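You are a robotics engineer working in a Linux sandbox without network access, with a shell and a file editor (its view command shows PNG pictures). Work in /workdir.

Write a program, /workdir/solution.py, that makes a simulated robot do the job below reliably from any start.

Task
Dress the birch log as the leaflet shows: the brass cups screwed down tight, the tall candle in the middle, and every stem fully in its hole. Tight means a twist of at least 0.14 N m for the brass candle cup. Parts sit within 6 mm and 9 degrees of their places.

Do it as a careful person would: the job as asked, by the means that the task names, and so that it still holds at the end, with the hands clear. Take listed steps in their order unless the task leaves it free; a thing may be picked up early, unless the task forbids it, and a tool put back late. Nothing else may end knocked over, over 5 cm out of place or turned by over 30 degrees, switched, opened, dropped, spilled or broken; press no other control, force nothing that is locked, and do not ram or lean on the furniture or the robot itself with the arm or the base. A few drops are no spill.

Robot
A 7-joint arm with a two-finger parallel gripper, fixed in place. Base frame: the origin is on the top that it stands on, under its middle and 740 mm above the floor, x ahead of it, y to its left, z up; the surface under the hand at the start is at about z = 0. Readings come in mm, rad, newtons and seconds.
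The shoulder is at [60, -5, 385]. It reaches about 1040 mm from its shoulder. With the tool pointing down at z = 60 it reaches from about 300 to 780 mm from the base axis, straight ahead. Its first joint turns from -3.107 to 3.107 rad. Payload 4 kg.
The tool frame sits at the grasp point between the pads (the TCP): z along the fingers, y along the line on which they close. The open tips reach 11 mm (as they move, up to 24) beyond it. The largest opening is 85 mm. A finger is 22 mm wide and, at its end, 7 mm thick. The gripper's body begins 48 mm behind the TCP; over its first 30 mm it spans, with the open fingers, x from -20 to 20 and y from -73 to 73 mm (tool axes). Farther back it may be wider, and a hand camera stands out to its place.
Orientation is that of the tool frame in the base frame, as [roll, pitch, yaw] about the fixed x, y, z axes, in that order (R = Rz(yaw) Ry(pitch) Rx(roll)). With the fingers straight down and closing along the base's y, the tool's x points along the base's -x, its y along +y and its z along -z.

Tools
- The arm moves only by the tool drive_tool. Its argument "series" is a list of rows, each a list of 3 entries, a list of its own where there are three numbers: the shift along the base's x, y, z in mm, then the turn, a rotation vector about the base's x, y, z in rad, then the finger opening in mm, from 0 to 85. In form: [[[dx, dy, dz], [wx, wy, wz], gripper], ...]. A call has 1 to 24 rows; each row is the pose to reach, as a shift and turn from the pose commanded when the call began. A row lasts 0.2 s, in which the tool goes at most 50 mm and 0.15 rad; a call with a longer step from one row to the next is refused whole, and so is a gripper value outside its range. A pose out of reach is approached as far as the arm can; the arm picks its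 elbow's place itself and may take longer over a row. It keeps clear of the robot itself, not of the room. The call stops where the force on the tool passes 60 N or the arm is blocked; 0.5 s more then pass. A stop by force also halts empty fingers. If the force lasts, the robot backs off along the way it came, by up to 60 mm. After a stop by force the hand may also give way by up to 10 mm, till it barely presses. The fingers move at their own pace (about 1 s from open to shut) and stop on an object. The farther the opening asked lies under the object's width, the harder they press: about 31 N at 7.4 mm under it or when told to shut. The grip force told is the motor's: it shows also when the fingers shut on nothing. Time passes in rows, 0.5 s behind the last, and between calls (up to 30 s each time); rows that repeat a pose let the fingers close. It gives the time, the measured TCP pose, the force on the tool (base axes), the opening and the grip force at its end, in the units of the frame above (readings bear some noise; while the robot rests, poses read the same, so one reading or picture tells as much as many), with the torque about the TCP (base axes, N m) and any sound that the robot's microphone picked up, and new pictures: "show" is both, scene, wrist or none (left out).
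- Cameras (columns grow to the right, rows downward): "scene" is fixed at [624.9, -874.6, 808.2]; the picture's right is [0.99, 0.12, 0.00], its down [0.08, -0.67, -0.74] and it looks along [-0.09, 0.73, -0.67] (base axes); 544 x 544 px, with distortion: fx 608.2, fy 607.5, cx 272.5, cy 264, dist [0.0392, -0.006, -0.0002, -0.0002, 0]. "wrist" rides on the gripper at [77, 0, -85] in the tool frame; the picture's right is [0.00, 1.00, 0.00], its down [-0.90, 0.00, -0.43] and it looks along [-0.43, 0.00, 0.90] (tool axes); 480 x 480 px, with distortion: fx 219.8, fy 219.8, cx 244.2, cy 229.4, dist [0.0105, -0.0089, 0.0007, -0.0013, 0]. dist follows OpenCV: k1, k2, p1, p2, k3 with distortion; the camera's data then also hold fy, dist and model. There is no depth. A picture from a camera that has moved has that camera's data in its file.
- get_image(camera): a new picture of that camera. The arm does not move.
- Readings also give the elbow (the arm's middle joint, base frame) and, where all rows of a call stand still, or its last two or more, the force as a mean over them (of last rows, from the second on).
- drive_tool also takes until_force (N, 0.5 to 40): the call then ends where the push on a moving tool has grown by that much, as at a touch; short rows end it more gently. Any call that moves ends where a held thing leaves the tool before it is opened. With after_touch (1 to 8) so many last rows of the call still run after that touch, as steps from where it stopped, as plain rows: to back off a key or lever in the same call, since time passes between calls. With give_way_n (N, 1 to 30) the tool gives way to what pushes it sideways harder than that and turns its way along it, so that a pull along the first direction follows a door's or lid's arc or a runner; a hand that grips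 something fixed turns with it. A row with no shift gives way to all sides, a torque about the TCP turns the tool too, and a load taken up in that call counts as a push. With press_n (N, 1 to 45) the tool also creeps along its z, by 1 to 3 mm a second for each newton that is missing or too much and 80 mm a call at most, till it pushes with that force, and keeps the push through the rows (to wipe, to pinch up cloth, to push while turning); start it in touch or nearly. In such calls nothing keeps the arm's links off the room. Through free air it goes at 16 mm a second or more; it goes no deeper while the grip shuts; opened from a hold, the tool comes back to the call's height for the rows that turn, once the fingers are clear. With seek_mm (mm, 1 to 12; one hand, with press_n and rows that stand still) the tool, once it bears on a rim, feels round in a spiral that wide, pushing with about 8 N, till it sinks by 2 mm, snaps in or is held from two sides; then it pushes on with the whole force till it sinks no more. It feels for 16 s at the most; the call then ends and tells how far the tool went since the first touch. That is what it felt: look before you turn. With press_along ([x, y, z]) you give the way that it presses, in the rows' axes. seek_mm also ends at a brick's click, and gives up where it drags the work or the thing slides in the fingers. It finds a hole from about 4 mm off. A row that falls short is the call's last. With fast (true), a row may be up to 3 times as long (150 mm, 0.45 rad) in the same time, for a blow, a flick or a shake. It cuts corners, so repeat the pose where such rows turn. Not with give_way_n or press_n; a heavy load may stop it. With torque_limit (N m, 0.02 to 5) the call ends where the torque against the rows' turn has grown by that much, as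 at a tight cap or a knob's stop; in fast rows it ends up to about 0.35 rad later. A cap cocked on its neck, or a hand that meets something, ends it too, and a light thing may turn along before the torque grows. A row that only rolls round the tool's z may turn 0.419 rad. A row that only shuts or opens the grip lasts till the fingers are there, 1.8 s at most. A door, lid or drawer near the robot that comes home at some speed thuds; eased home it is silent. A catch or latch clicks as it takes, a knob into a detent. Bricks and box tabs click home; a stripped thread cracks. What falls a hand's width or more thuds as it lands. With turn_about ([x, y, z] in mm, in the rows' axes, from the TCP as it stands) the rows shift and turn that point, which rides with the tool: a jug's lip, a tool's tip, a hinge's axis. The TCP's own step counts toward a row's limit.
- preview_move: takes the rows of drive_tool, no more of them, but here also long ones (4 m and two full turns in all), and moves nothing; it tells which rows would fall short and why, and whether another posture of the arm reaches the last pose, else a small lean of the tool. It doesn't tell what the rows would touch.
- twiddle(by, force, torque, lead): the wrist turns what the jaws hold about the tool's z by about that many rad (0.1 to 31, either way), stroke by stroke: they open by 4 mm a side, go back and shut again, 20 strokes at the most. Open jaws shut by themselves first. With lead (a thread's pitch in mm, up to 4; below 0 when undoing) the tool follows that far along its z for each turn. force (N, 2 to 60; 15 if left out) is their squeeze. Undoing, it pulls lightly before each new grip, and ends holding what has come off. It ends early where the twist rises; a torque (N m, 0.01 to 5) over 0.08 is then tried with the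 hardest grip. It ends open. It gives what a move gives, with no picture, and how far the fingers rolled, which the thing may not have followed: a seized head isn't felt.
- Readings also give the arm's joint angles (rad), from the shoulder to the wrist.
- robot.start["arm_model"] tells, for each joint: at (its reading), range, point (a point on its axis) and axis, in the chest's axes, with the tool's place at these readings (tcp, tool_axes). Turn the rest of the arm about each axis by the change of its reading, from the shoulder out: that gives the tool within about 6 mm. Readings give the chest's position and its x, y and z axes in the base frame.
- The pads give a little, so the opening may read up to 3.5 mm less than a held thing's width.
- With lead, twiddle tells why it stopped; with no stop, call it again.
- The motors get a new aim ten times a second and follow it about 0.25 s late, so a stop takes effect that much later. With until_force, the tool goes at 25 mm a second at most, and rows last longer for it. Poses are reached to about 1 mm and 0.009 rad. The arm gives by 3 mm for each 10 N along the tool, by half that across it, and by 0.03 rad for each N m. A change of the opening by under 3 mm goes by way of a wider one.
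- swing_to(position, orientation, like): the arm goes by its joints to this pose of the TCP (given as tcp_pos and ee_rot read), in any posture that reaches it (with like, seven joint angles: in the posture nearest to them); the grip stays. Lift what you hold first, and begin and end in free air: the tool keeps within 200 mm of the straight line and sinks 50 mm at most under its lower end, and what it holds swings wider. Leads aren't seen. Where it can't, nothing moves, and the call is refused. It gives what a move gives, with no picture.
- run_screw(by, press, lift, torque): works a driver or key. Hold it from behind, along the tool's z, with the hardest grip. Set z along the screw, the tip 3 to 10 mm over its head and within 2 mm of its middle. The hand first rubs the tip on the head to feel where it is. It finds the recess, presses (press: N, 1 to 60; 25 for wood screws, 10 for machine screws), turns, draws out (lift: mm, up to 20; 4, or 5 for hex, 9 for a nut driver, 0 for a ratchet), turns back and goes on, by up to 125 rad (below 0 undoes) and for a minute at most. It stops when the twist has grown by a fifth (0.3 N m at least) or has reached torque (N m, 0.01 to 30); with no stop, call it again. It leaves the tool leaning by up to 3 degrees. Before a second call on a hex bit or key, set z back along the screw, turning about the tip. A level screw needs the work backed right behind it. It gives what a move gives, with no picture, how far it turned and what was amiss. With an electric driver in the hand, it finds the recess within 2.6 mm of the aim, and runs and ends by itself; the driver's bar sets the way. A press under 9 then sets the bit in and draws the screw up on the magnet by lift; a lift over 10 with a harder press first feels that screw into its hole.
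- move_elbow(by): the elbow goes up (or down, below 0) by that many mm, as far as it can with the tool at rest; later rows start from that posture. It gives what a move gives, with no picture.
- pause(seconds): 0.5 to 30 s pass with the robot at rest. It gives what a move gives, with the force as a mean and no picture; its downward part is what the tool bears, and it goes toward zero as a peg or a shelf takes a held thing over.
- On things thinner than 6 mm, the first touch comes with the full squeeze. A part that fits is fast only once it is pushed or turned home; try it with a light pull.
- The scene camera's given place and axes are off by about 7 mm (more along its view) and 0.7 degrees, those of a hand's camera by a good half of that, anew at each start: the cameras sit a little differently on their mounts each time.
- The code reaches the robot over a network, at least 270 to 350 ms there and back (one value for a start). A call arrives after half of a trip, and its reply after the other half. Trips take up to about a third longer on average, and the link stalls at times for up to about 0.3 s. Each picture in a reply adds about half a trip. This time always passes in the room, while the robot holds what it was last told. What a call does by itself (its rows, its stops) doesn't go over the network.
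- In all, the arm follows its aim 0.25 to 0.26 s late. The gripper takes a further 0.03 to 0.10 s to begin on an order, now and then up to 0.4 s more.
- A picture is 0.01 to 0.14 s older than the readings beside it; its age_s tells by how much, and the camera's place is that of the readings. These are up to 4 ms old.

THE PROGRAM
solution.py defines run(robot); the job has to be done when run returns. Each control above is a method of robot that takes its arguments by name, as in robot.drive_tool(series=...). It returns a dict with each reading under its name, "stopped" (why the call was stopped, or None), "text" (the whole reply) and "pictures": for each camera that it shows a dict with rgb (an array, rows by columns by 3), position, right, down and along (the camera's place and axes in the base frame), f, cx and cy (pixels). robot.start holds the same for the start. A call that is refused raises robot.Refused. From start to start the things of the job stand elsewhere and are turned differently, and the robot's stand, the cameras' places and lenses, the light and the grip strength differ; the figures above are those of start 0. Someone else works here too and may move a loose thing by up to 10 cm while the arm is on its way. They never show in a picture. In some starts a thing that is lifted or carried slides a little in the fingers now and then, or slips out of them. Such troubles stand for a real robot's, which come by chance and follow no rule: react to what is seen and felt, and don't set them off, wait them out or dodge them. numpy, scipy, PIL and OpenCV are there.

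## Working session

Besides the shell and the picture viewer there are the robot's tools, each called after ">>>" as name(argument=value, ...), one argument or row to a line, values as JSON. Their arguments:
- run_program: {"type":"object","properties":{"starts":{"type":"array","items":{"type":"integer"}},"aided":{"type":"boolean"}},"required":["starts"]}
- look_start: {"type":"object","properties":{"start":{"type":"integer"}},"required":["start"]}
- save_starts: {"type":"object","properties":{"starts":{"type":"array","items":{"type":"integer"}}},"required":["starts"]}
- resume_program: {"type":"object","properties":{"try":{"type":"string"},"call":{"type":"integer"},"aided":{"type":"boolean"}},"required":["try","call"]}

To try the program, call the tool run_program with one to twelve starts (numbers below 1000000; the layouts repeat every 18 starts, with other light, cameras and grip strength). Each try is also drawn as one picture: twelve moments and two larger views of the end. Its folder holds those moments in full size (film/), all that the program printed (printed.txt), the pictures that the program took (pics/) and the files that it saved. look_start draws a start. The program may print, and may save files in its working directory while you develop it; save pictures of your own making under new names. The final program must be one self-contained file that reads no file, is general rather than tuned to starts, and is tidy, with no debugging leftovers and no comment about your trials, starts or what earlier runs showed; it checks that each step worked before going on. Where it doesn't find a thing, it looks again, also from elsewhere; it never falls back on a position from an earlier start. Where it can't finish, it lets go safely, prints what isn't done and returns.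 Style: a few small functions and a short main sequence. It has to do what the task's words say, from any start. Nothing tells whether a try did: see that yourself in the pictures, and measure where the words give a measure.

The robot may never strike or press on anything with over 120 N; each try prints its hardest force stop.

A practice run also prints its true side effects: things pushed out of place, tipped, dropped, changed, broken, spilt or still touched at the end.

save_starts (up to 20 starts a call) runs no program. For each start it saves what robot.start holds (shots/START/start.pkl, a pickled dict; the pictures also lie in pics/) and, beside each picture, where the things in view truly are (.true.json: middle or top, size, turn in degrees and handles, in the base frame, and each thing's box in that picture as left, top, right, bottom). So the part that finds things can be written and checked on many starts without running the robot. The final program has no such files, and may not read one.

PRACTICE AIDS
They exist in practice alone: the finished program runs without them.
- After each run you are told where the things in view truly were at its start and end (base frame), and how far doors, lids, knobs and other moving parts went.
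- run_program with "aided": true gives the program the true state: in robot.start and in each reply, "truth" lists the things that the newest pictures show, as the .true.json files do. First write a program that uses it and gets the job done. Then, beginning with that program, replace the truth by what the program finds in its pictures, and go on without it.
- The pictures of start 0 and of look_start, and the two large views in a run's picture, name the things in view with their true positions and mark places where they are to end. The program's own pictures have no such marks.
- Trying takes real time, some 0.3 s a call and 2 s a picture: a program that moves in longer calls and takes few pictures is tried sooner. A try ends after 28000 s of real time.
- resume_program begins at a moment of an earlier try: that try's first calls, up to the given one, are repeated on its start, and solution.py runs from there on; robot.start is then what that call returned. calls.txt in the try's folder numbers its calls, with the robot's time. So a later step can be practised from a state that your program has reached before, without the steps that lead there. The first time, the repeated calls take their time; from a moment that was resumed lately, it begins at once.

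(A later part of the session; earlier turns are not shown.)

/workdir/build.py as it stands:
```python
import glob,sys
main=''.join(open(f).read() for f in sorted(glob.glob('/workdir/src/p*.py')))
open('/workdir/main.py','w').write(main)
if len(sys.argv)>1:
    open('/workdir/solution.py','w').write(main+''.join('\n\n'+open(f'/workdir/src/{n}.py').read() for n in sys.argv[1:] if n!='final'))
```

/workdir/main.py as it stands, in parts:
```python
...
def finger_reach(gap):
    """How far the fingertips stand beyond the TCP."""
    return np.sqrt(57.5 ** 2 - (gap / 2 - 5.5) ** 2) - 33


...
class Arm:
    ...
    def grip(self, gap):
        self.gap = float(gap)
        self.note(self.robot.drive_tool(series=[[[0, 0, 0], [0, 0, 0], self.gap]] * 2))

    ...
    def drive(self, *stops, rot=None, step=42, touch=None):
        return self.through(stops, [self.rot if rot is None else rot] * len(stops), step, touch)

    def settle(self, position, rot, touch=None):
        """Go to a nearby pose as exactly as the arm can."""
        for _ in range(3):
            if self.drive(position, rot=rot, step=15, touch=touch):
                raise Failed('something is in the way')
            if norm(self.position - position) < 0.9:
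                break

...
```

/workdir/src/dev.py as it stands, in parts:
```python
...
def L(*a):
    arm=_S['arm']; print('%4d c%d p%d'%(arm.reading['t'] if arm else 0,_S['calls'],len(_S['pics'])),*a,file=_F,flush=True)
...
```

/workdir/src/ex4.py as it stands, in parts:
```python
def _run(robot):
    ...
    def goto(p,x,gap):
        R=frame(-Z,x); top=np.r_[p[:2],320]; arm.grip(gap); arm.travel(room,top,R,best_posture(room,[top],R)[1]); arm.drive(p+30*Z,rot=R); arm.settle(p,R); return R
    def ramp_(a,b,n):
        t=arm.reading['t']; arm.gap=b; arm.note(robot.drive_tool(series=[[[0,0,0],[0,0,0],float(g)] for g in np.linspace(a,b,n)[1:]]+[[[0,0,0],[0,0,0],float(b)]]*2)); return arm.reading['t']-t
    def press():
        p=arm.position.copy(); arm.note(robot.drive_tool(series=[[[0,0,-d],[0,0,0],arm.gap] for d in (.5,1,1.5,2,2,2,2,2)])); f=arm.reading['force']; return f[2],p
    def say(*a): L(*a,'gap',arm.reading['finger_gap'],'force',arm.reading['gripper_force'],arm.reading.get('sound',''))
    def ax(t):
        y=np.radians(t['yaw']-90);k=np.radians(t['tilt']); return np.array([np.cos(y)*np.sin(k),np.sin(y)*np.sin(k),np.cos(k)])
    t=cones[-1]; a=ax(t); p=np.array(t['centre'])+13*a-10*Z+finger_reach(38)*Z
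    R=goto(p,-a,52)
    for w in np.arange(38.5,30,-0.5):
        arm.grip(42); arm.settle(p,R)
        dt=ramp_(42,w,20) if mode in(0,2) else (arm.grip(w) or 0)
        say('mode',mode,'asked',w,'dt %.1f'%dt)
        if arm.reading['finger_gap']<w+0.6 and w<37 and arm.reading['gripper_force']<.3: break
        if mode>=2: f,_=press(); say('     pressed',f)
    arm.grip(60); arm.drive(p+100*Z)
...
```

```bash
cd /workdir && python3 - <<'E'
s=open('src/ex4.py').read()
a=s.index("    t=cones[-1]")
s=s[:a]+'''    t=cones[0] if mode==0 else cones[-1]; a=ax(t); p=np.array(t['centre'])+13*a-8*Z+finger_reach(38)*Z
    R=goto(p,-a,52)
    try:
      for w in np.arange(36,28,-0.5):
        arm.grip(42); arm.settle(p,R); ramp_(42,w,12); say('asked',w)
        if arm.reading['finger_gap']<w+0.9 and w<35.7: break
        if mode==0: f,_=press(); say('     pressed',f)
    except Failed as e: L(e)
    arm.grip(60); arm.drive(p+100*Z)
    if mode==2:
        t=cones[0]; a=ax(t); p=np.array(t['centre'])-25*a-8*Z+finger_reach(6)*Z; R=goto(p,-a,24)
        for w in np.arange(5,-0.1,-0.5):
            arm.grip(12); ramp_(12,w,12); say('stem asked',w)
        arm.grip(30); arm.drive(p+100*Z)
'''
s=s.replace("(.5,1,1.5,2,2,2,2,2)","(.5,1,1.5,2,2.5,3,3,3,3)")
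open('src/ex4.py','w').write(s)
E
python3 build.py dev ex4
```

```text
(no output)
```

>>> run_program(
  starts=[1,5,2],
  aided=true,
)

```text
start 1: the program ran to its end; ended at 44 s after 22 calls; force stops 0; side effects: log cone broken; picture: runs/015_start1/film.png
truly, at the start (base frame, mm): birch log middle [342.0, 318.0, 43.0], turned -3.0 degrees; short candle middle [-10.0, 293.0, 53.0], turned 1.0 degrees; tall candle middle [-65.0, 292.0, 73.0], turned 1.0 degrees; short candle middle [45.0, 293.0, 53.0], turned 1.0 degrees; pine cone middle [640.0, 80.0, 22.0], turned 0.0 degrees; berry sprig middle [544.0, 150.0, 13.0], turned 88.0 degrees; pine cone middle [846.0, 155.0, 22.0], turned -65.0 degrees; white rose middle [715.0, 461.0, 15.0], turned -30.0 degrees; pine sprig middle [425.0, 68.0, 24.0], turned 38.0 degrees; berry sprig middle [723.0, 108.0, 13.0], turned 97.0 degrees; pine sprig middle [358.0, 206.0, 24.0], turned 79.0 degrees; pine sprig middle [573.0, 444.0, 24.0], turned 91.0 degrees; pine sprig middle [400.0, 427.0, 24.0], turned -96.0 degrees; brass candle cup middle [207.0, 222.0, 17.0], turned -22.0 degrees; brass candle cup middle [-116.0, 416.0, 17.0], turned -65.0 degrees; brass candle cup middle [213.0, 427.0, 17.0], turned -25.0 degrees
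truly, at the end (base frame, mm): birch log middle [342.0, 318.0, 43.0], turned -3.0 degrees; short candle middle [-10.0, 293.0, 53.0], turned 1.0 degrees; tall candle middle [-65.0, 292.0, 73.0], turned 1.0 degrees; short candle middle [45.0, 293.0, 53.0], turned 1.0 degrees; pine cone middle [-3708.0, -10041.0, -60753.0], turned 0.0 degrees; berry sprig middle [544.0, 150.0, 13.0], turned 88.0 degrees; pine cone middle [846.0, 155.0, 22.0], turned -65.0 degrees; white rose middle [715.0, 461.0, 15.0], turned -30.0 degrees; pine sprig middle [425.0, 68.0, 24.0], turned 38.0 degrees; berry sprig middle [723.0, 108.0, 13.0], turned 97.0 degrees; pine sprig middle [358.0, 206.0, 24.0], turned 79.0 degrees; pine sprig middle [573.0, 444.0, 24.0], turned 91.0 degrees; pine sprig middle [400.0, 427.0, 24.0], turned -96.0 degrees; brass candle cup middle [207.0, 222.0, 17.0], turned -22.0 degrees; brass candle cup middle [-116.0, 416.0, 17.0], turned -65.0 degrees; brass candle cup middle [213.0, 427.0, 17.0], turned -25.0 degrees

start 5: the program ran to its end; ended at 41 s after 19 calls; force stops 0; side effects: log cone broken; picture: runs/015_start5/film.png
truly, at the start (base frame, mm): birch log middle [371.0, 58.0, 43.0], turned -48.0 degrees; short candle middle [219.0, 295.0, 53.0], turned -34.0 degrees; tall candle middle [173.0, 326.0, 73.0], turned -34.0 degrees; short candle middle [265.0, 265.0, 53.0], turned -34.0 degrees; pine cone middle [698.0, -352.0, 22.0], turned -145.0 degrees; berry sprig middle [227.0, -102.0, 14.0], turned -148.0 degrees; pine cone middle [621.0, -10.0, 22.0], turned 116.0 degrees; white rose middle [551.0, -127.0, 51.0], turned -45.0 degrees; pine sprig middle [604.0, -181.0, 70.0], turned -45.0 degrees; berry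 sprig middle [856.0, -93.0, 13.0], turned -152.0 degrees; pine sprig middle [515.0, 80.0, 24.0], turned -140.0 degrees; pine sprig middle [673.0, -61.0, 30.0], turned 166.0 degrees; pine sprig middle [400.0, -300.0, 24.0], turned -169.0 degrees; brass candle cup middle [359.0, 411.0, 17.0], turned -94.0 degrees; brass candle cup middle [126.0, 378.0, 17.0], turned 80.0 degrees; brass candle cup middle [227.0, 434.0, 17.0], turned 63.0 degrees
truly, at the end (base frame, mm): birch log middle [371.0, 58.0, 43.0], turned -48.0 degrees; short candle middle [219.0, 295.0, 53.0], turned -34.0 degrees; tall candle middle [173.0, 326.0, 73.0], turned -34.0 degrees; short candle middle [265.0, 265.0, 53.0], turned -34.0 degrees; pine cone middle [-9786.0, -4351.0, -60753.0], turned -144.0 degrees; berry sprig middle [227.0, -102.0, 14.0], turned -148.0 degrees; pine cone middle [621.0, -10.0, 22.0], turned 116.0 degrees; white rose middle [551.0, -127.0, 51.0], turned -45.0 degrees; pine sprig middle [604.0, -181.0, 70.0], turned -45.0 degrees; berry sprig middle [856.0, -93.0, 13.0], turned -152.0 degrees; pine sprig middle [515.0, 80.0, 24.0], turned -140.0 degrees; pine sprig middle [673.0, -61.0, 30.0], turned 166.0 degrees; pine sprig middle [400.0, -300.0, 24.0], turned -169.0 degrees; brass candle cup middle [359.0, 411.0, 17.0], turned -94.0 degrees; brass candle cup middle [126.0, 378.0, 17.0], turned 80.0 degrees; brass candle cup middle [227.0, 434.0, 17.0], turned 63.0 degrees

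start 2: the program ran to its end; ended at 115 s after 47 calls; force stops 0; side effects: log cone broken; picture: runs/015_start2/film.png
truly, at the start (base frame, mm): birch log middle [372.0, 81.0, 43.0], turned -39.0 degrees; short candle middle [222.0, 316.0, 53.0], turned -57.0 degrees; tall candle middle [192.0, 362.0, 73.0], turned -57.0 degrees; short candle middle [252.0, 270.0, 53.0], turned -57.0 degrees; pine cone middle [305.0, -36.0, 22.0], turned 50.0 degrees; berry sprig middle [548.0, -237.0, 51.0], turned -45.0 degrees; pine cone middle [424.0, -170.0, 22.0], turned -14.0 degrees; white rose middle [551.0, -127.0, 51.0], turned -45.0 degrees; pine sprig middle [361.0, -128.0, 24.0], turned 126.0 degrees; berry sprig middle [762.0, -283.0, 13.0], turned -32.0 degrees; pine sprig middle [628.0, -21.0, 24.0], turned 112.0 degrees; pine sprig middle [779.0, 17.0, 24.0], turned 55.0 degrees; pine sprig middle [466.0, -371.0, 24.0], turned 161.0 degrees; brass candle cup middle [150.0, 190.0, 17.0], turned 47.0 degrees; brass candle cup middle [309.0, 414.0, 17.0], turned 16.0 degrees; sprig holder middle [605.0, -180.0, 16.0], turned -45.0 degrees
truly, at the end (base frame, mm): birch log middle [372.0, 81.0, 43.0], turned -39.0 degrees; short candle middle [222.0, 316.0, 53.0], turned -57.0 degrees; tall candle middle [192.0, 362.0, 73.0], turned -57.0 degrees; short candle middle [252.0, 270.0, 53.0], turned -57.0 degrees; pine cone middle [-9725.0, -4412.0, -60753.0], turned 45.0 degrees; berry sprig middle [548.0, -237.0, 51.0], turned -45.0 degrees; pine cone middle [424.0, -170.0, 22.0], turned -14.0 degrees; white rose middle [551.0, -127.0, 51.0], turned -45.0 degrees; pine sprig middle [361.0, -128.0, 24.0], turned 126.0 degrees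; berry sprig middle [762.0, -283.0, 13.0], turned -32.0 degrees; pine sprig middle [628.0, -21.0, 24.0], turned 112.0 degrees; pine sprig middle [779.0, 17.0, 24.0], turned 55.0 degrees; pine sprig middle [466.0, -371.0, 24.0], turned 161.0 degrees; brass candle cup middle [309.0, 414.0, 17.0], turned 16.0 degrees; candle log leaflet middle [529.0, 256.0, 133.0], turned -43.0 degrees; candle block middle [222.0, 316.0, 14.0], turned -57.0 degrees
```

```bash
cd /workdir && for s in 1 5 2; do cut -d' ' -f4- runs/015_start$s/log.txt | sed 's/^p[0-9]* //;s/^c[0-9]* p[0-9]* //;s/mode . //;s/  */ /g' | cut -c1-70 | tr '\n' ';'; echo; echo; done
```

```text
 drive_tool stop: stopped in row 13: the held thing left the tool; the;asked 36.0 gap 36.3 force 0.1 ; pressed 0.2 gap 36.3 force 0.1 ;asked 35.5 gap 36.4 force 0.1 ; pressed 0.3 gap 36.4 force 0.0 ;asked 35.0 gap 34.8 force 0.0 ;end;

asked 36.0 gap 37.3 force 2.1 ; drive_tool stop: stopped in row 13: the held thing left the tool; the;asked 35.5 gap 35.7 force 0.1 ;end;

asked 36.0 gap 36.2 force 0.0 ;asked 35.5 gap 35.5 force 0.1 ;stem asked 5.0 gap 13.1 force 30.0 ;stem asked 4.5 gap 4.4 force 0.0 ;stem asked 4.0 gap 4.7 force 0.1 ;stem asked 3.5 gap 3.3 force 0.2 ;stem asked 3.0 gap 3.6 force 0.0 ;stem asked 2.5 gap 2.2 force 0.1 ;stem asked 2.0 gap 3.1 force 0.0 ;stem asked 1.5 gap 0.0 force 30.9 ;stem asked 1.0 gap 0.0 force 31.1 ;stem asked 0.5 gap 0.0 force 29.0 ;stem asked 0.0 gap 0.3 force 31.0 ;end;
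```

```bash
cd /workdir && ls && wc -l src/*.py && ls runs | tail -20
```

```text
ba.py
build.py
cm.py
cs.py
cs2.py
ed.py
ex0.py
ex1.py
geo.py
kin.py
lg.sh
main.py
mont.py
off.py
pics
runs
shots
solution.py
src
start0
t1.py
t10.py
t11.py
t2.py
t3.py
t4.py
t5.py
t6.py
t7.py
t8.py
t9.py
tt.py
v
x0.npy
   70 src/dev.py
   24 src/ex2.py
   32 src/ex3.py
   28 src/ex4.py
  229 src/p0_shapes.py
  387 src/p1_vision.py
  251 src/p2_planner.py
  358 src/p3_robot.py
 1379 total
009_start0
010_start0
010_start1
010_start2
010_start5
011_start0
012_start0
012_start1
012_start2
012_start5
013_start1
013_start16
013_start3
013_start9
014_start1
014_start2
014_start5
015_start1
015_start2
015_start5
```

```bash
cd /workdir && cat src/p0_shapes.py && cat src/p3_robot.py
```

```text
"""Dress the birch log as the leaflet shows. Lengths are in mm, in the base frame unless noted."""
from dataclasses import dataclass

import cv2
import numpy as np
from scipy import ndimage
from scipy.optimize import least_squares
from scipy.spatial.transform import Rotation

X, Y, Z = np.eye(3)
RANDOM = np.random.default_rng(0)


class Failed(Exception):
    """A step did not work."""


# ---------------------------------------------------------------- geometry

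def norm(v):
    return np.linalg.norm(v, axis=-1)


def dot(a, b):
    return (a * b).sum(-1, keepdims=True)


def unit(v):
    return v / (norm(v)[..., None] + 1e-9)


def turn(axis, angle):
    """Rotation matrices about one axis, for any array of angles."""
    vectors = np.multiply.outer(angle, axis)
    return Rotation.from_rotvec(vectors.reshape(-1, 3)).as_matrix().reshape(*vectors.shape, 3)


def frame(z, hint):
    """The frame with this z whose x is nearest to the hint."""
    x = unit(hint - z * (z @ hint) + 1e-6 * np.cross(z, [1, 2, 3]))
    return np.array([x, np.cross(z, x), z]).T


def leaning(degrees, towards):
    return np.cos(np.radians(degrees)) * Z + np.sin(np.radians(degrees)) * towards


def placed(pose, points):
    """Points of a thing that stands at pose (x, y, yaw), in the base frame."""
    pose = np.asarray(pose)
    return points @ turn(Z, -pose[..., 2]) + (pose * [1, 1, 0])[..., None, :]


def local(pose, points):
    return (points - pose * [1, 1, 0]) @ turn(Z, pose[2])


# ---------------------------------------------------------------- the things

@dataclass
class Shape:
    """A part that is round about its axis. Stations count from the end that goes in first."""
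    colour: str
    profile: list       # (station, radius) of the body
    stem: str           # colour of the stem, which reaches up to the body
    middle: float       # station where it is gripped
    width: float        # width there
    rest: tuple         # tilt in degrees and height of the tip when it is left on the table


STEM_RADIUS = 3.25
SHAPES = {
    'cup': Shape('brass', [(0, 14), (6, 19), (9, 19), (10, 14.7), (34, 14.7)], '', 25, 30, (0, 0)),
    'tall candle': Shape('red', [(0, 10.3), (120, 10.3), (130, 5)], '', 100, 21, (0, 0)),
    'short candle': Shape('red', [(0, 10.3), (80, 10.3), (90, 5)], '', 66, 21, (0, 0)),
    'pine': Shape('green', [(46, 4), (55, 12), (67, 21), (80, 24), (95, 22), (115, 10), (121, 2)],
                  'brown', 80, 49, (89, 23)),
    'berry': Shape('red', [(48, 4), (52, 12), (58, 16.7), (66, 18.5), (74, 16.7), (80, 12), (84, 4)],
                   'brown', 66, 37, (77, 3)),
    'cone': Shape('brown', [(40, 12), (48, 17), (57, 19), (70, 17), (84, 10), (91, 2)],
                  'brown', 59, 38, (108, 36)),
    'rose': Shape('white', [(42, 12), (48, 19), (56, 23), (70, 25), (80, 23), (85, 12)],
                  'green', 62, 48, (72, 3)),
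}

LOG_TOP, LOG_HALF, FLAT_HALF, LOG_RADIUS, LOG_AXIS = 75.2, 165, 26.5, 48, 35
HOLE_DEPTH, STUD_TOP, CUP_SEAT, SOCKET_DEPTH = 28, 85, 76, 20
HOLDER_HALF, HOLDER_TOP, SOCKET_FLOOR = 101, 32, 8
LEAFLET_HALF, LEAFLET_TOP, LEAFLET_DEEP, LEAFLET_LEAN = 210, 266, 190, 30


@dataclass(eq=False)
class Part:
    kind: str
    tip: np.ndarray
    axis: np.ndarray

    @property
    def shape(self):
        return SHAPES[self.kind]

    @property
    def middle(self):
        return self.tip + self.shape.middle * self.axis

    def moved(self, shift, rot=np.eye(3)):
        return Part(self.kind, shift + rot @ self.tip, rot @ self.axis)

    def seen_from(self, position, rot):
        return self.moved(-rot.T @ position, rot.T)

    def distance(self, points):
        """Distance of points from the part's surface, below zero inside it."""
        station = (points - self.tip) @ self.axis
        radius = np.sqrt(np.maximum(np.square(points - self.tip).sum(-1) - station ** 2, 0))
        normals = np.array([f(np.linspace(0, np.pi, 13)) for f in (np.cos, np.sin)])
        body = (np.stack([station, radius], -1) @ normals - (self.shape.profile @ normals).max(0)).max(-1)
        beyond = station - station.clip(0, self.shape.middle)
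        return np.minimum(body, np.hypot(radius, beyond) - STEM_RADIUS)


def seat(kind, mouth, axis=Z):
    return Part(kind, np.array(mouth, float), axis)


# The leaflet's steps in their order. Each seat is the mouth and axis of a hole, stud or cup, in
# the log's frame: x runs along the log and the five front holes face -y.
SEATS = (
    [seat('cup', (x, 0, STUD_TOP)) for x in (0, -88, 88)]
    + [seat('pine', (142 * side, 0, LOG_TOP), leaning(40, side * X)) for side in (-1, 1)]
    + [seat('pine', (x, 30.7, 71.9), leaning(40, Y)) for x in (-50, 50)]
    + [seat(kind, (x, -33.8, 69.1), leaning(45, -Y)) for kind, x in
       [('rose', 0), ('cone', -56), ('cone', 56), ('berry', -110), ('berry', 110)]]
    + [seat(kind, (x, 0, CUP_SEAT + 34)) for kind, x in
       [('tall candle', 0), ('short candle', -88), ('short candle', 88)]])
HOLES = [s for s in SEATS if s.shape.stem]


def on_log(log, part):
    return part.moved(log * [1, 1, 0], turn(Z, log[2]))


# ---------------------------------------------------------------- the hand

CAMERA = np.array([77.0, 0, -85])


def finger_reach(gap):
    """How far the fingertips stand beyond the TCP."""
    return np.sqrt(57.5 ** 2 - (gap / 2 - 5.5) ** 2) - 33


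def finger_blocks(gap):
    """The fingers and the palm as blocks of eight corners in the tool frame, from the tips back."""
    end, y = finger_reach(gap), gap / 2
    cuts = [(end, y, y + 7.7, 11), (end - 6, y, y + 7.7, 11), (end - 7, y, y + 13.7, 11),
            (end - 37, y, y + 13.7, 11), (end - 45, y, y + 31, 13.5),
            (-48, min(y + 5, 30), max(y + 31, 52), 19), (-49, 0, max(y + 31, 52), 19),
            (-68, 0, max(y + 28, 63), 19), (-98, 0, max(y + 22, 42), 19)]
    return np.array([[(sx * half, side * edge, z) for z, *edges, half in pair for edge in edges for sx in (-1, 1)]
                     for pair in zip(cuts, cuts[1:]) for side in (-1, 1)])


# ---------------------------------------------------------------- the room

def box_distance(points, low, high):
    outside = np.maximum(np.array(low) - points, points - np.array(high))
    return norm(np.maximum(outside, 0)) + np.minimum(outside.max(-1), 0)


def post_distance(points, x, y, radius, top):
    return np.maximum(norm(points[..., :2] - (x, y)) - radius, points[..., 2] - top)


def log_distance(points):
    """Distance from the log, for points in its own frame."""
    x, y, z = np.moveaxis(points, -1, 0)
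    return np.maximum.reduce([np.hypot(y, z - LOG_AXIS) - LOG_RADIUS, z - LOG_TOP, abs(x) - LOG_HALF])


def nearest(parts, points):
    distances = np.full(points.shape[:-1], 150.0)
    for part in parts:
        close = np.square(points - part.middle).sum(-1) < 220 ** 2
        distances[close] = np.minimum(distances[close], part.distance(points[close]))
    return distances


class Room:
    """What stands where. Poses are (x, y, yaw)."""

    def __init__(self):
        self.log = self.holder = self.rack = self.leaflet = self.table = self.table_half = None
        self.loose = []     # parts that lie about
        self.done = {}      # seat -> the part in it, in the log's frame

    def fixed_distance(self, points, floor=0):
        """Distance of points from the table, the robot's stand and the big things."""
        distances = [points[..., 2] - floor, box_distance(points, (-90, -130, 55), (120, 215, 100)),
                     post_distance(points, 0, 0, 105, 100), post_distance(points, 60, 0, 55, 440),
                     post_distance(points, -58, 168, 45, 2000)]
        if self.leaflet is None:
            return np.minimum.reduce(distances + [points[..., 2] - LEAFLET_TOP, 680 - norm(points[..., :2])])
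        x, y, z = np.moveaxis(local(self.leaflet, points), -1, 0)
        face = z * np.sin(np.radians(LEAFLET_LEAN)) - (y + 5) * np.cos(np.radians(LEAFLET_LEAN))
        half = HOLDER_HALF
        distances += [self.table_half[1] - local(self.table, points)[..., 1],
                      np.maximum.reduce([abs(x) - LEAFLET_HALF, face, z - LEAFLET_TOP]),
                      log_distance(local(self.log, points)),
                      box_distance(local(self.holder, points), (-half, -half, 0), (half, half, HOLDER_TOP))]
        if self.rack is not None:
            distances.append(box_distance(local(self.rack, points), (-78, -23, 0), (78, 23, 28)))
        return np.minimum.reduce(distances)

    def table_margin(self, points):
        return (self.table_half - abs(local(self.table, points)[..., :2])).min(-1)

    def over_holder(self, point):
        return abs(local(self.holder, point)[:2]).max() < HOLDER_HALF

    def dressing_distance(self, points, but=None):
        """Distance of points from the parts on the log."""
        return nearest([on_log(self.log, part) for seat, part in self.done.items() if seat is not but], points)

    def distance(self, points, but=None, floor=0):
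        """Distance of points from everything, but for one loose part or the part in one seat."""
        parts = [part for part in self.loose if part is not but]
        return np.minimum.reduce([self.fixed_distance(points, floor), self.dressing_distance(points, but),
                                  nearest(parts, points)])


# ---------------------------------------------------------------- the robot

class Arm:
    """The robot's controls, in absolute poses."""

    def __init__(self, robot):
        self.robot, self.mount, self.gap = robot, np.zeros(6), 85
        self.hold = None    # the part in the hand, in the tool frame
        self.note(robot.start)

    def note(self, reading):
        self.reading, self.joints = reading, np.array(reading['joint angles'])
        self.position, self.rot = tool_pose(reading)
        if self.hold and reading['finger_gap'] < 0.4 * self.hold.shape.width:
            kind, self.hold = self.hold.kind, None
            raise Failed(f'the {kind} slipped out of the fingers')
        return reading['stopped']

    def look(self):
        self.note({**self.reading, **self.robot.get_image(camera='wrist')})
        return View(self.reading, self.mount)

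    def grip(self, gap):
        self.gap = float(gap)
        self.note(self.robot.drive_tool(series=[[[0, 0, 0], [0, 0, 0], self.gap]] * 2))

    def follow(self, positions, rots, touch=None):
        """Go through these poses, one to a row. Tells whether the arm was stopped on the way."""
        guard = {'until_force': touch} if touch else {}
        for chunk in np.array_split(np.arange(len(positions)), (len(positions) + 23) // 24):
            rows = [[(positions[k] - self.position).tolist(),
                     Rotation.from_matrix(rots[k] @ self.rot.T).as_rotvec().tolist(), self.gap] for k in chunk]
            if self.note(self.robot.drive_tool(series=rows, **guard)):
                return True
        return False

    def through(self, positions, rots, step=42, touch=None):
        """Go through these poses in straight lines, step mm to a row at the most."""
        points, turns = [self.position], [self.rot]
        for position, rot in zip(positions, rots):
            spin = Rotation.from_matrix(rot @ turns[-1].T).as_rotvec()
            along = np.linspace(0, 1, int(max(norm(position - points[-1]) / step, norm(spin) / 0.135)) + 2)[1:]
            points.extend(points[-1] + np.outer(along, position - points[-1]))
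            turns.extend(turn(spin, along) @ turns[-1])
        return self.follow(points[1:], turns[1:], touch)

    def drive(self, *stops, rot=None, step=42, touch=None):
        return self.through(stops, [self.rot if rot is None else rot] * len(stops), step, touch)

    def settle(self, position, rot, touch=None):
        """Go to a nearby pose as exactly as the arm can."""
        for _ in range(3):
            if self.drive(position, rot=rot, step=15, touch=touch):
                raise Failed('something is in the way')
            if norm(self.position - position) < 0.9:
                break

    def rise(self):
        if self.position[2] < 220:
            self.drive(np.r_[self.position[:2], 230])

    def travel(self, room, position, rot, joints):
        """Go to a pose in free air."""
        self.rise()
        start, goal = polar(self.position, self.rot, self.joints), polar(position, rot, joints)
        positions, rots = route(room, start, goal, self.reading['finger_gap'], self.hold)
        if self.through(positions[1:], rots[1:]):
            raise Failed('the arm was stopped on its way')

    def go_above(self, room, plan):
        self.travel(room, plan.top, plan.rot, plan.joints)


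# ---------------------------------------------------------------- looking

def view_from(arm, room, position, azimuth, lean=0):
    """A picture with the hand pointing down, and the camera on the side that azimuth tells."""
    outward = turn(Z, np.radians(azimuth)) @ X
    rot = frame(-leaning(lean, -outward), outward)
    arm.travel(room, position, rot, best_posture(room, [position], rot)[1])
    return arm.look()


def survey(arm, room, shift=0):
    """Look the whole table over, and find the log and all parts that are not yet mounted."""
    arm.grip(85)
    rings = [(azimuth, 340, 0) for azimuth in range(-50, 116, 33)] + [(azimuth, 470, 27) for azimuth in range(95, -56, -25)]
    views = [view_from(arm, room, turn(Z, np.radians(azimuth + shift)) @ [radius, 0, 345], azimuth + shift, lean)
             for azimuth, radius, lean in rings]
    if room.log is None:
        log, _ = fit_log_outline(find_log(views), views, 6)
        fits = [fit_log_holes(log + Z * half_turn, views, HOLES, arm.mount, 1, (12, 6, 3, 2)) for half_turn in (0, np.pi)]
        log, mount, seen = max(fits, key=lambda result: len(result[2]))
        if len(seen) < 12:
            raise Failed('the log is not in sight')
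        room.log, arm.mount = log, mount
        views = [View(view.reading, mount) for view in views]
    else:
        locate_log(arm, room, views, far=True)
    read_table(views, room, [seat.kind for seat in SEATS if seat not in room.done])
    return views


def calibrate(arm, room, views):
    """Find the camera's true mount from close pictures of the log's holes."""
    azimuth = np.degrees(np.arctan2(room.log[1], room.log[0]))
    for twist in (-60, 0, 60):
        aim = placed(room.log, np.array([[twist, 0, 0.0]]))[0]
        position = aim - turn(Z, np.radians(azimuth + twist)) @ [10, 0, -175]
        views = views + [view_from(arm, room, position * max(1, 350 / norm(position[:2])) ** (1 - Z), azimuth + twist)]
    room.log, arm.mount, _ = fit_log_holes(room.log, views, HOLES, arm.mount, 1, (4, 2, 1.5))


def locate_log(arm, room, views, far=False):
    """Measure the log again; with far, also where it would be if it had been moved."""
    log, quality = fit_log_outline(room.log, views, 2)
    if far:
        other = find_log(views)
        other[2] += np.pi * np.round((log[2] - other[2]) / np.pi)
        other, other_quality = fit_log_outline(other, views, 6)
        if other_quality > quality + 0.08 and norm(other - log) < 160:
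            log, quality = other, other_quality
    if quality < 0.2:
        raise Failed('the log is not where it was')
    room.log = fit_log_holes(log, views, [hole for hole in HOLES if hole not in room.done], arm.mount)[0]


def measure_hold(arm, view, surface=None):
    """Find how the part lies in the fingers. surface tells the distance from what its tip touches."""
    def cost(tips, axes, offsets):
        return 2 * np.log1p(np.square(offsets)).sum(1) + (3 * abs(surface(tips) + 0.5) if surface else 0)

    part = arm.hold.moved(arm.position, arm.rot)
    guesses = [fit(part, [view], (2, 1.5, 1.5), (0.05, 0.05, 0.05), arm.rot, cost, (2.0, 0.8))]
    if likeness(guesses[0], [view]) < 0.6:
        rough = fit(part, [view], (6, 2, 3), (0.1, 0.3, 0.1), arm.rot, cost, (3.0, 1.5))
        guesses.append(fit(rough, [view], (2, 1.5, 1.5), (0.05, 0.05, 0.05), arm.rot, cost, (0.8,)))
    scores = [likeness(guess, [view]) - 0.06 * k for k, guess in enumerate(guesses)]
    arm.hold = guesses[np.argmax(scores)].seen_from(arm.position, arm.rot)
    return max(scores)


# ---------------------------------------------------------------- taking and leaving

def choose_grip(room, part, holds):
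    """Score, hold and reach for a part, and a spot to move it to first if it cannot go straight in."""
    direct = (*direct_grip(room, part, holds), None)
    if direct[0] > 0:
        return direct
    score, *moving = moving_grip(room, part, holds)
    return (min(score, 1) - 3, *moving) if min(score, 1) - 3 > direct[0] else direct


def look_closely(arm, room, part, plan):
    """Measure a loose part from above and from the side. Returns the pictures."""
    arm.go_above(room, plan)
    views = [arm.look()]
    sides = plan.top - 30 * Z + np.outer([90, -90, 50, -50], unit(plan.rot[:, 1] * [1, 1, 0]))
    ease = [best_posture(room, [plan.top, side], plan.rot)[0] for side in sides]
    merit = np.minimum(hand_clearance(room, sides, plan.rot, 85), 30) + 60 * np.minimum(ease, 0.2) + [5, 5, 0, 0]
    arm.drive(sides[merit.argmax()])
    views.append(arm.look())
    kept = fit_resting(part, views, room, 3)
    station = part.shape.middle if part.shape.stem else part.shape.profile[-1][0] / 2
    score, found = recognise(part.kind, kept.tip + station * kept.axis, views, room)
    if score < likeness(kept, views) + 0.1 + 0.1 * (found.axis[2] > 0.9):
        score, found = likeness(kept, views), kept
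    if score < 0.3:
        raise Failed(f'the {part.kind} is not where it was')
    part.tip, part.axis = found.tip, found.axis
    return views


def take(arm, room, part, hold, plan, views):
    """Grip a loose part and lift it."""
    arm.grip(plan.gap)
    arm.go_above(room, plan)
    arm.drive(plan.position - BACK_OFF * plan.rot[:, 2], rot=plan.rot)
    view = arm.look()
    found = fit_resting(part, views + [view], room, 2)
    if likeness(found, [view]) < 0.25:
        raise Failed(f'the {part.kind} is not where it was')
    position, rot = aligned(hold, found, plan.rot)
    hover = position - BACK_OFF * rot[:, 2]
    arm.drive(hover, rot=rot)
    if arm.drive(position, rot=rot, step=5, touch=4) and norm(arm.position - position) > 5:
        arm.drive(hover)
        raise Failed(f'the fingers met something on the way to the {part.kind}')
    if norm(arm.position - position) > 1.2:
        arm.drive(position, rot=rot, step=2, touch=4)
    arm.grip(0)
    room.loose.remove(part)
    if not 0.6 * part.shape.width < arm.reading['finger_gap'] < plan.gap - 4:
        arm.grip(plan.gap)
        arm.drive(hover)
        raise Failed(f'the fingers did not get the {part.kind}')
    held = found.seen_from(arm.position, arm.rot)
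    arm.hold = held.moved(-held.middle[1] * Y)
    lift = Z * (36 if found.axis[2] > 0.9 else 12)
    arm.drive(position + lift, step=6)
    arm.drive(hover + lift, plan.top)


def let_go(arm, gap):
    """Open the fingers and draw them back."""
    arm.hold = None
    arm.grip(gap)
    arm.drive(arm.position - BACK_OFF * arm.rot[:, 2], step=12)


def set_down(arm, room, spot=None):
    """Leave what the hand holds on free table, at spot or wherever there is room."""
    lying = (90, arm.hold.shape.width / 2)
    spots = [spot] if spot else [other for tilt in (None, lying) for other in resting_spots(room, arm.hold.kind, tilt=tilt)
                                 if tilt or 'candle' not in arm.hold.kind]
    plan, spot = max(((reach_to_leave(room, arm.hold, other), other) for other in spots), key=lambda option: option[0].score)
    if plan.rot is None:
        raise Failed(f'there is no room to put the {spot.kind} down')
    arm.go_above(room, plan)
    arm.drive(plan.position + 25 * Z, rot=plan.rot)
    arm.drive(plan.position - 8 * Z, rot=plan.rot, step=2, touch=2.5)
    room.loose.append(arm.hold.moved(arm.position, arm.rot))
    let_go(arm, plan.gap)


def fetch(arm, room, seat):
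    """Get a part for this seat into the hand, with a grip by which it can be mounted."""
    holds = mounting_holds(room, seat)
    parts = [part for part in room.loose if part.kind == seat.kind]
    if not parts:
        raise Failed(f'no loose {seat.kind} is in sight')
    part = max(parts, key=lambda part: direct_grip(room, part, holds)[0])
    for _ in range(4):
        score, hold, plan, spot = choose_grip(room, part, holds)
        if score > -15:
            views = look_closely(arm, room, part, plan)
            score, hold, plan, spot = choose_grip(room, part, holds)
        if score <= -15:
            break
        take(arm, room, part, hold, plan, views)
        if spot is None:
            return
        set_down(arm, room, spot)
        part = room.loose[-1]
    raise Failed(f'there is no good way to grip the {seat.kind}')


# ---------------------------------------------------------------- mounting

def bring_to(arm, room, seat):
    """Carry the held part to just before its seat, and measure both. Returns the plan."""
    plan = reach_to_mount(room, arm.hold, seat)
    for far in (True, False):
        if plan.score < -15:
            raise Failed(f'the {seat.kind} cannot be mounted as it is held')
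        if far:
            arm.go_above(room, plan)
        else:
            if norm(Rotation.from_matrix(plan.rot @ arm.rot.T).as_rotvec()) > 0.3:
                arm.go_above(room, plan)
            hover = plan.position + 50 * on_log(room.log, seat).axis
            arm.drive(np.r_[hover[:2], arm.position[2]], hover, rot=plan.rot)
        view = arm.look()
        locate_log(arm, room, [view], far)
        if measure_hold(arm, view) < 0.2:
            raise Failed(f'the {seat.kind} does not lie well in the fingers')
        plan = reach_to_mount(room, arm.hold, seat) if far else plan
    return plan


def advance(arm, room, seat, depth, force):
    """Line the held part up with its seat and feel it in. Returns how deep it went, and if it bears."""
    mouth = on_log(room.log, seat)
    position, rot = aligned(arm.hold, mouth, arm.rot)
    arm.settle(position + 6 * mouth.axis, rot, 4)
    bears = arm.drive(position - depth * mouth.axis, rot=rot, step=1.3, touch=force)
    return (position - arm.position) @ mouth.axis, bears


def push_in(arm, room, seat):
    """Put the held stem or candle into its hole, down to the bottom."""
    full = (seat.tip - home_of(seat).tip) @ seat.axis
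    for _ in range(5):
        depth, bears = advance(arm, room, seat, full + 7, 4)
        if bears and depth > full - 4:
            return
        axis = on_log(room.log, seat).axis
        if depth < 7:
            view = arm.look()
            locate_log(arm, room, [view])
            measure_hold(arm, view, lambda tips: log_distance(local(room.log, tips)) if seat.shape.stem else tips[:, 2] - seat.tip[2])
        arm.drive(arm.position + (depth + 8) * axis, step=4)
        if depth >= 7:
            view = arm.look()
            locate_log(arm, room, [view])
            measure_hold(arm, view)
    raise Failed(f'the {seat.kind} does not go into its hole')


def screw_on(arm, room, seat):
    """Set the held cup on its stud and screw it down tight."""
    if arm.hold.axis[2] > -np.cos(np.radians(8)):
        raise Failed('the cup lies askew in the fingers')
    arm.hold = Part('cup', arm.hold.middle + arm.hold.shape.middle * Z, -Z)
    depth, bears = advance(arm, room, seat, 12, 3)
    if not bears or depth < -5:
        raise Failed('the cup does not sit on its stud')
    arm.hold = None
    stud = on_log(room.log, seat).tip
    for _ in range(6):
        stop = arm.note(arm.robot.twiddle(by=8, force=20, torque=0.2, lead=1.25))
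        arm.gap = arm.reading['finger_gap']
        if stop:
            return
        if norm((stud - arm.position)[:2]) > 1:
            arm.drive(np.r_[stud[:2], arm.position[2]], step=1, touch=4)
    raise Failed('the cup does not get tight')


def mount(arm, room, seat):
    """Fetch a part, mount it and check that it sits."""
    fetch(arm, room, seat)
    plan = bring_to(arm, room, seat)
    (screw_on if seat.kind == 'cup' else push_in)(arm, room, seat)
    let_go(arm, max(plan.gap, arm.gap))
    view = arm.look()
    part = seated(room, seat, [view])
    room.done[seat] = home_of(seat)


def seated(room, seat, views):
    home = on_log(room.log, home_of(seat))
    return fit(home, views, (1, 1, 4), 0.03, frame(home.axis, X), lambda tips, axes, offsets: np.square(offsets).sum(1) / 3, (2.0, 0.9))


def recover(arm, room, attempt):
    if arm.hold:
        arm.drive(arm.position + 40 * (arm.rot @ arm.hold.axis), step=8)
        set_down(arm, room)
    arm.rise()
    survey(arm, room, (0, 12, -12)[attempt % 3])


def run(robot):
    arm, room = Arm(robot), Room()
    arm.drive(np.r_[arm.position[:2], max(arm.position[2], 350)])
    calibrate(arm, room, survey(arm, room))
    for seat in SEATS:
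        for attempt in range(3):
            try:
                mount(arm, room, seat)
                break
            except (Failed, robot.Refused) as trouble:
                report(trouble)
                recover(arm, room, attempt)
    arm.rise()
```

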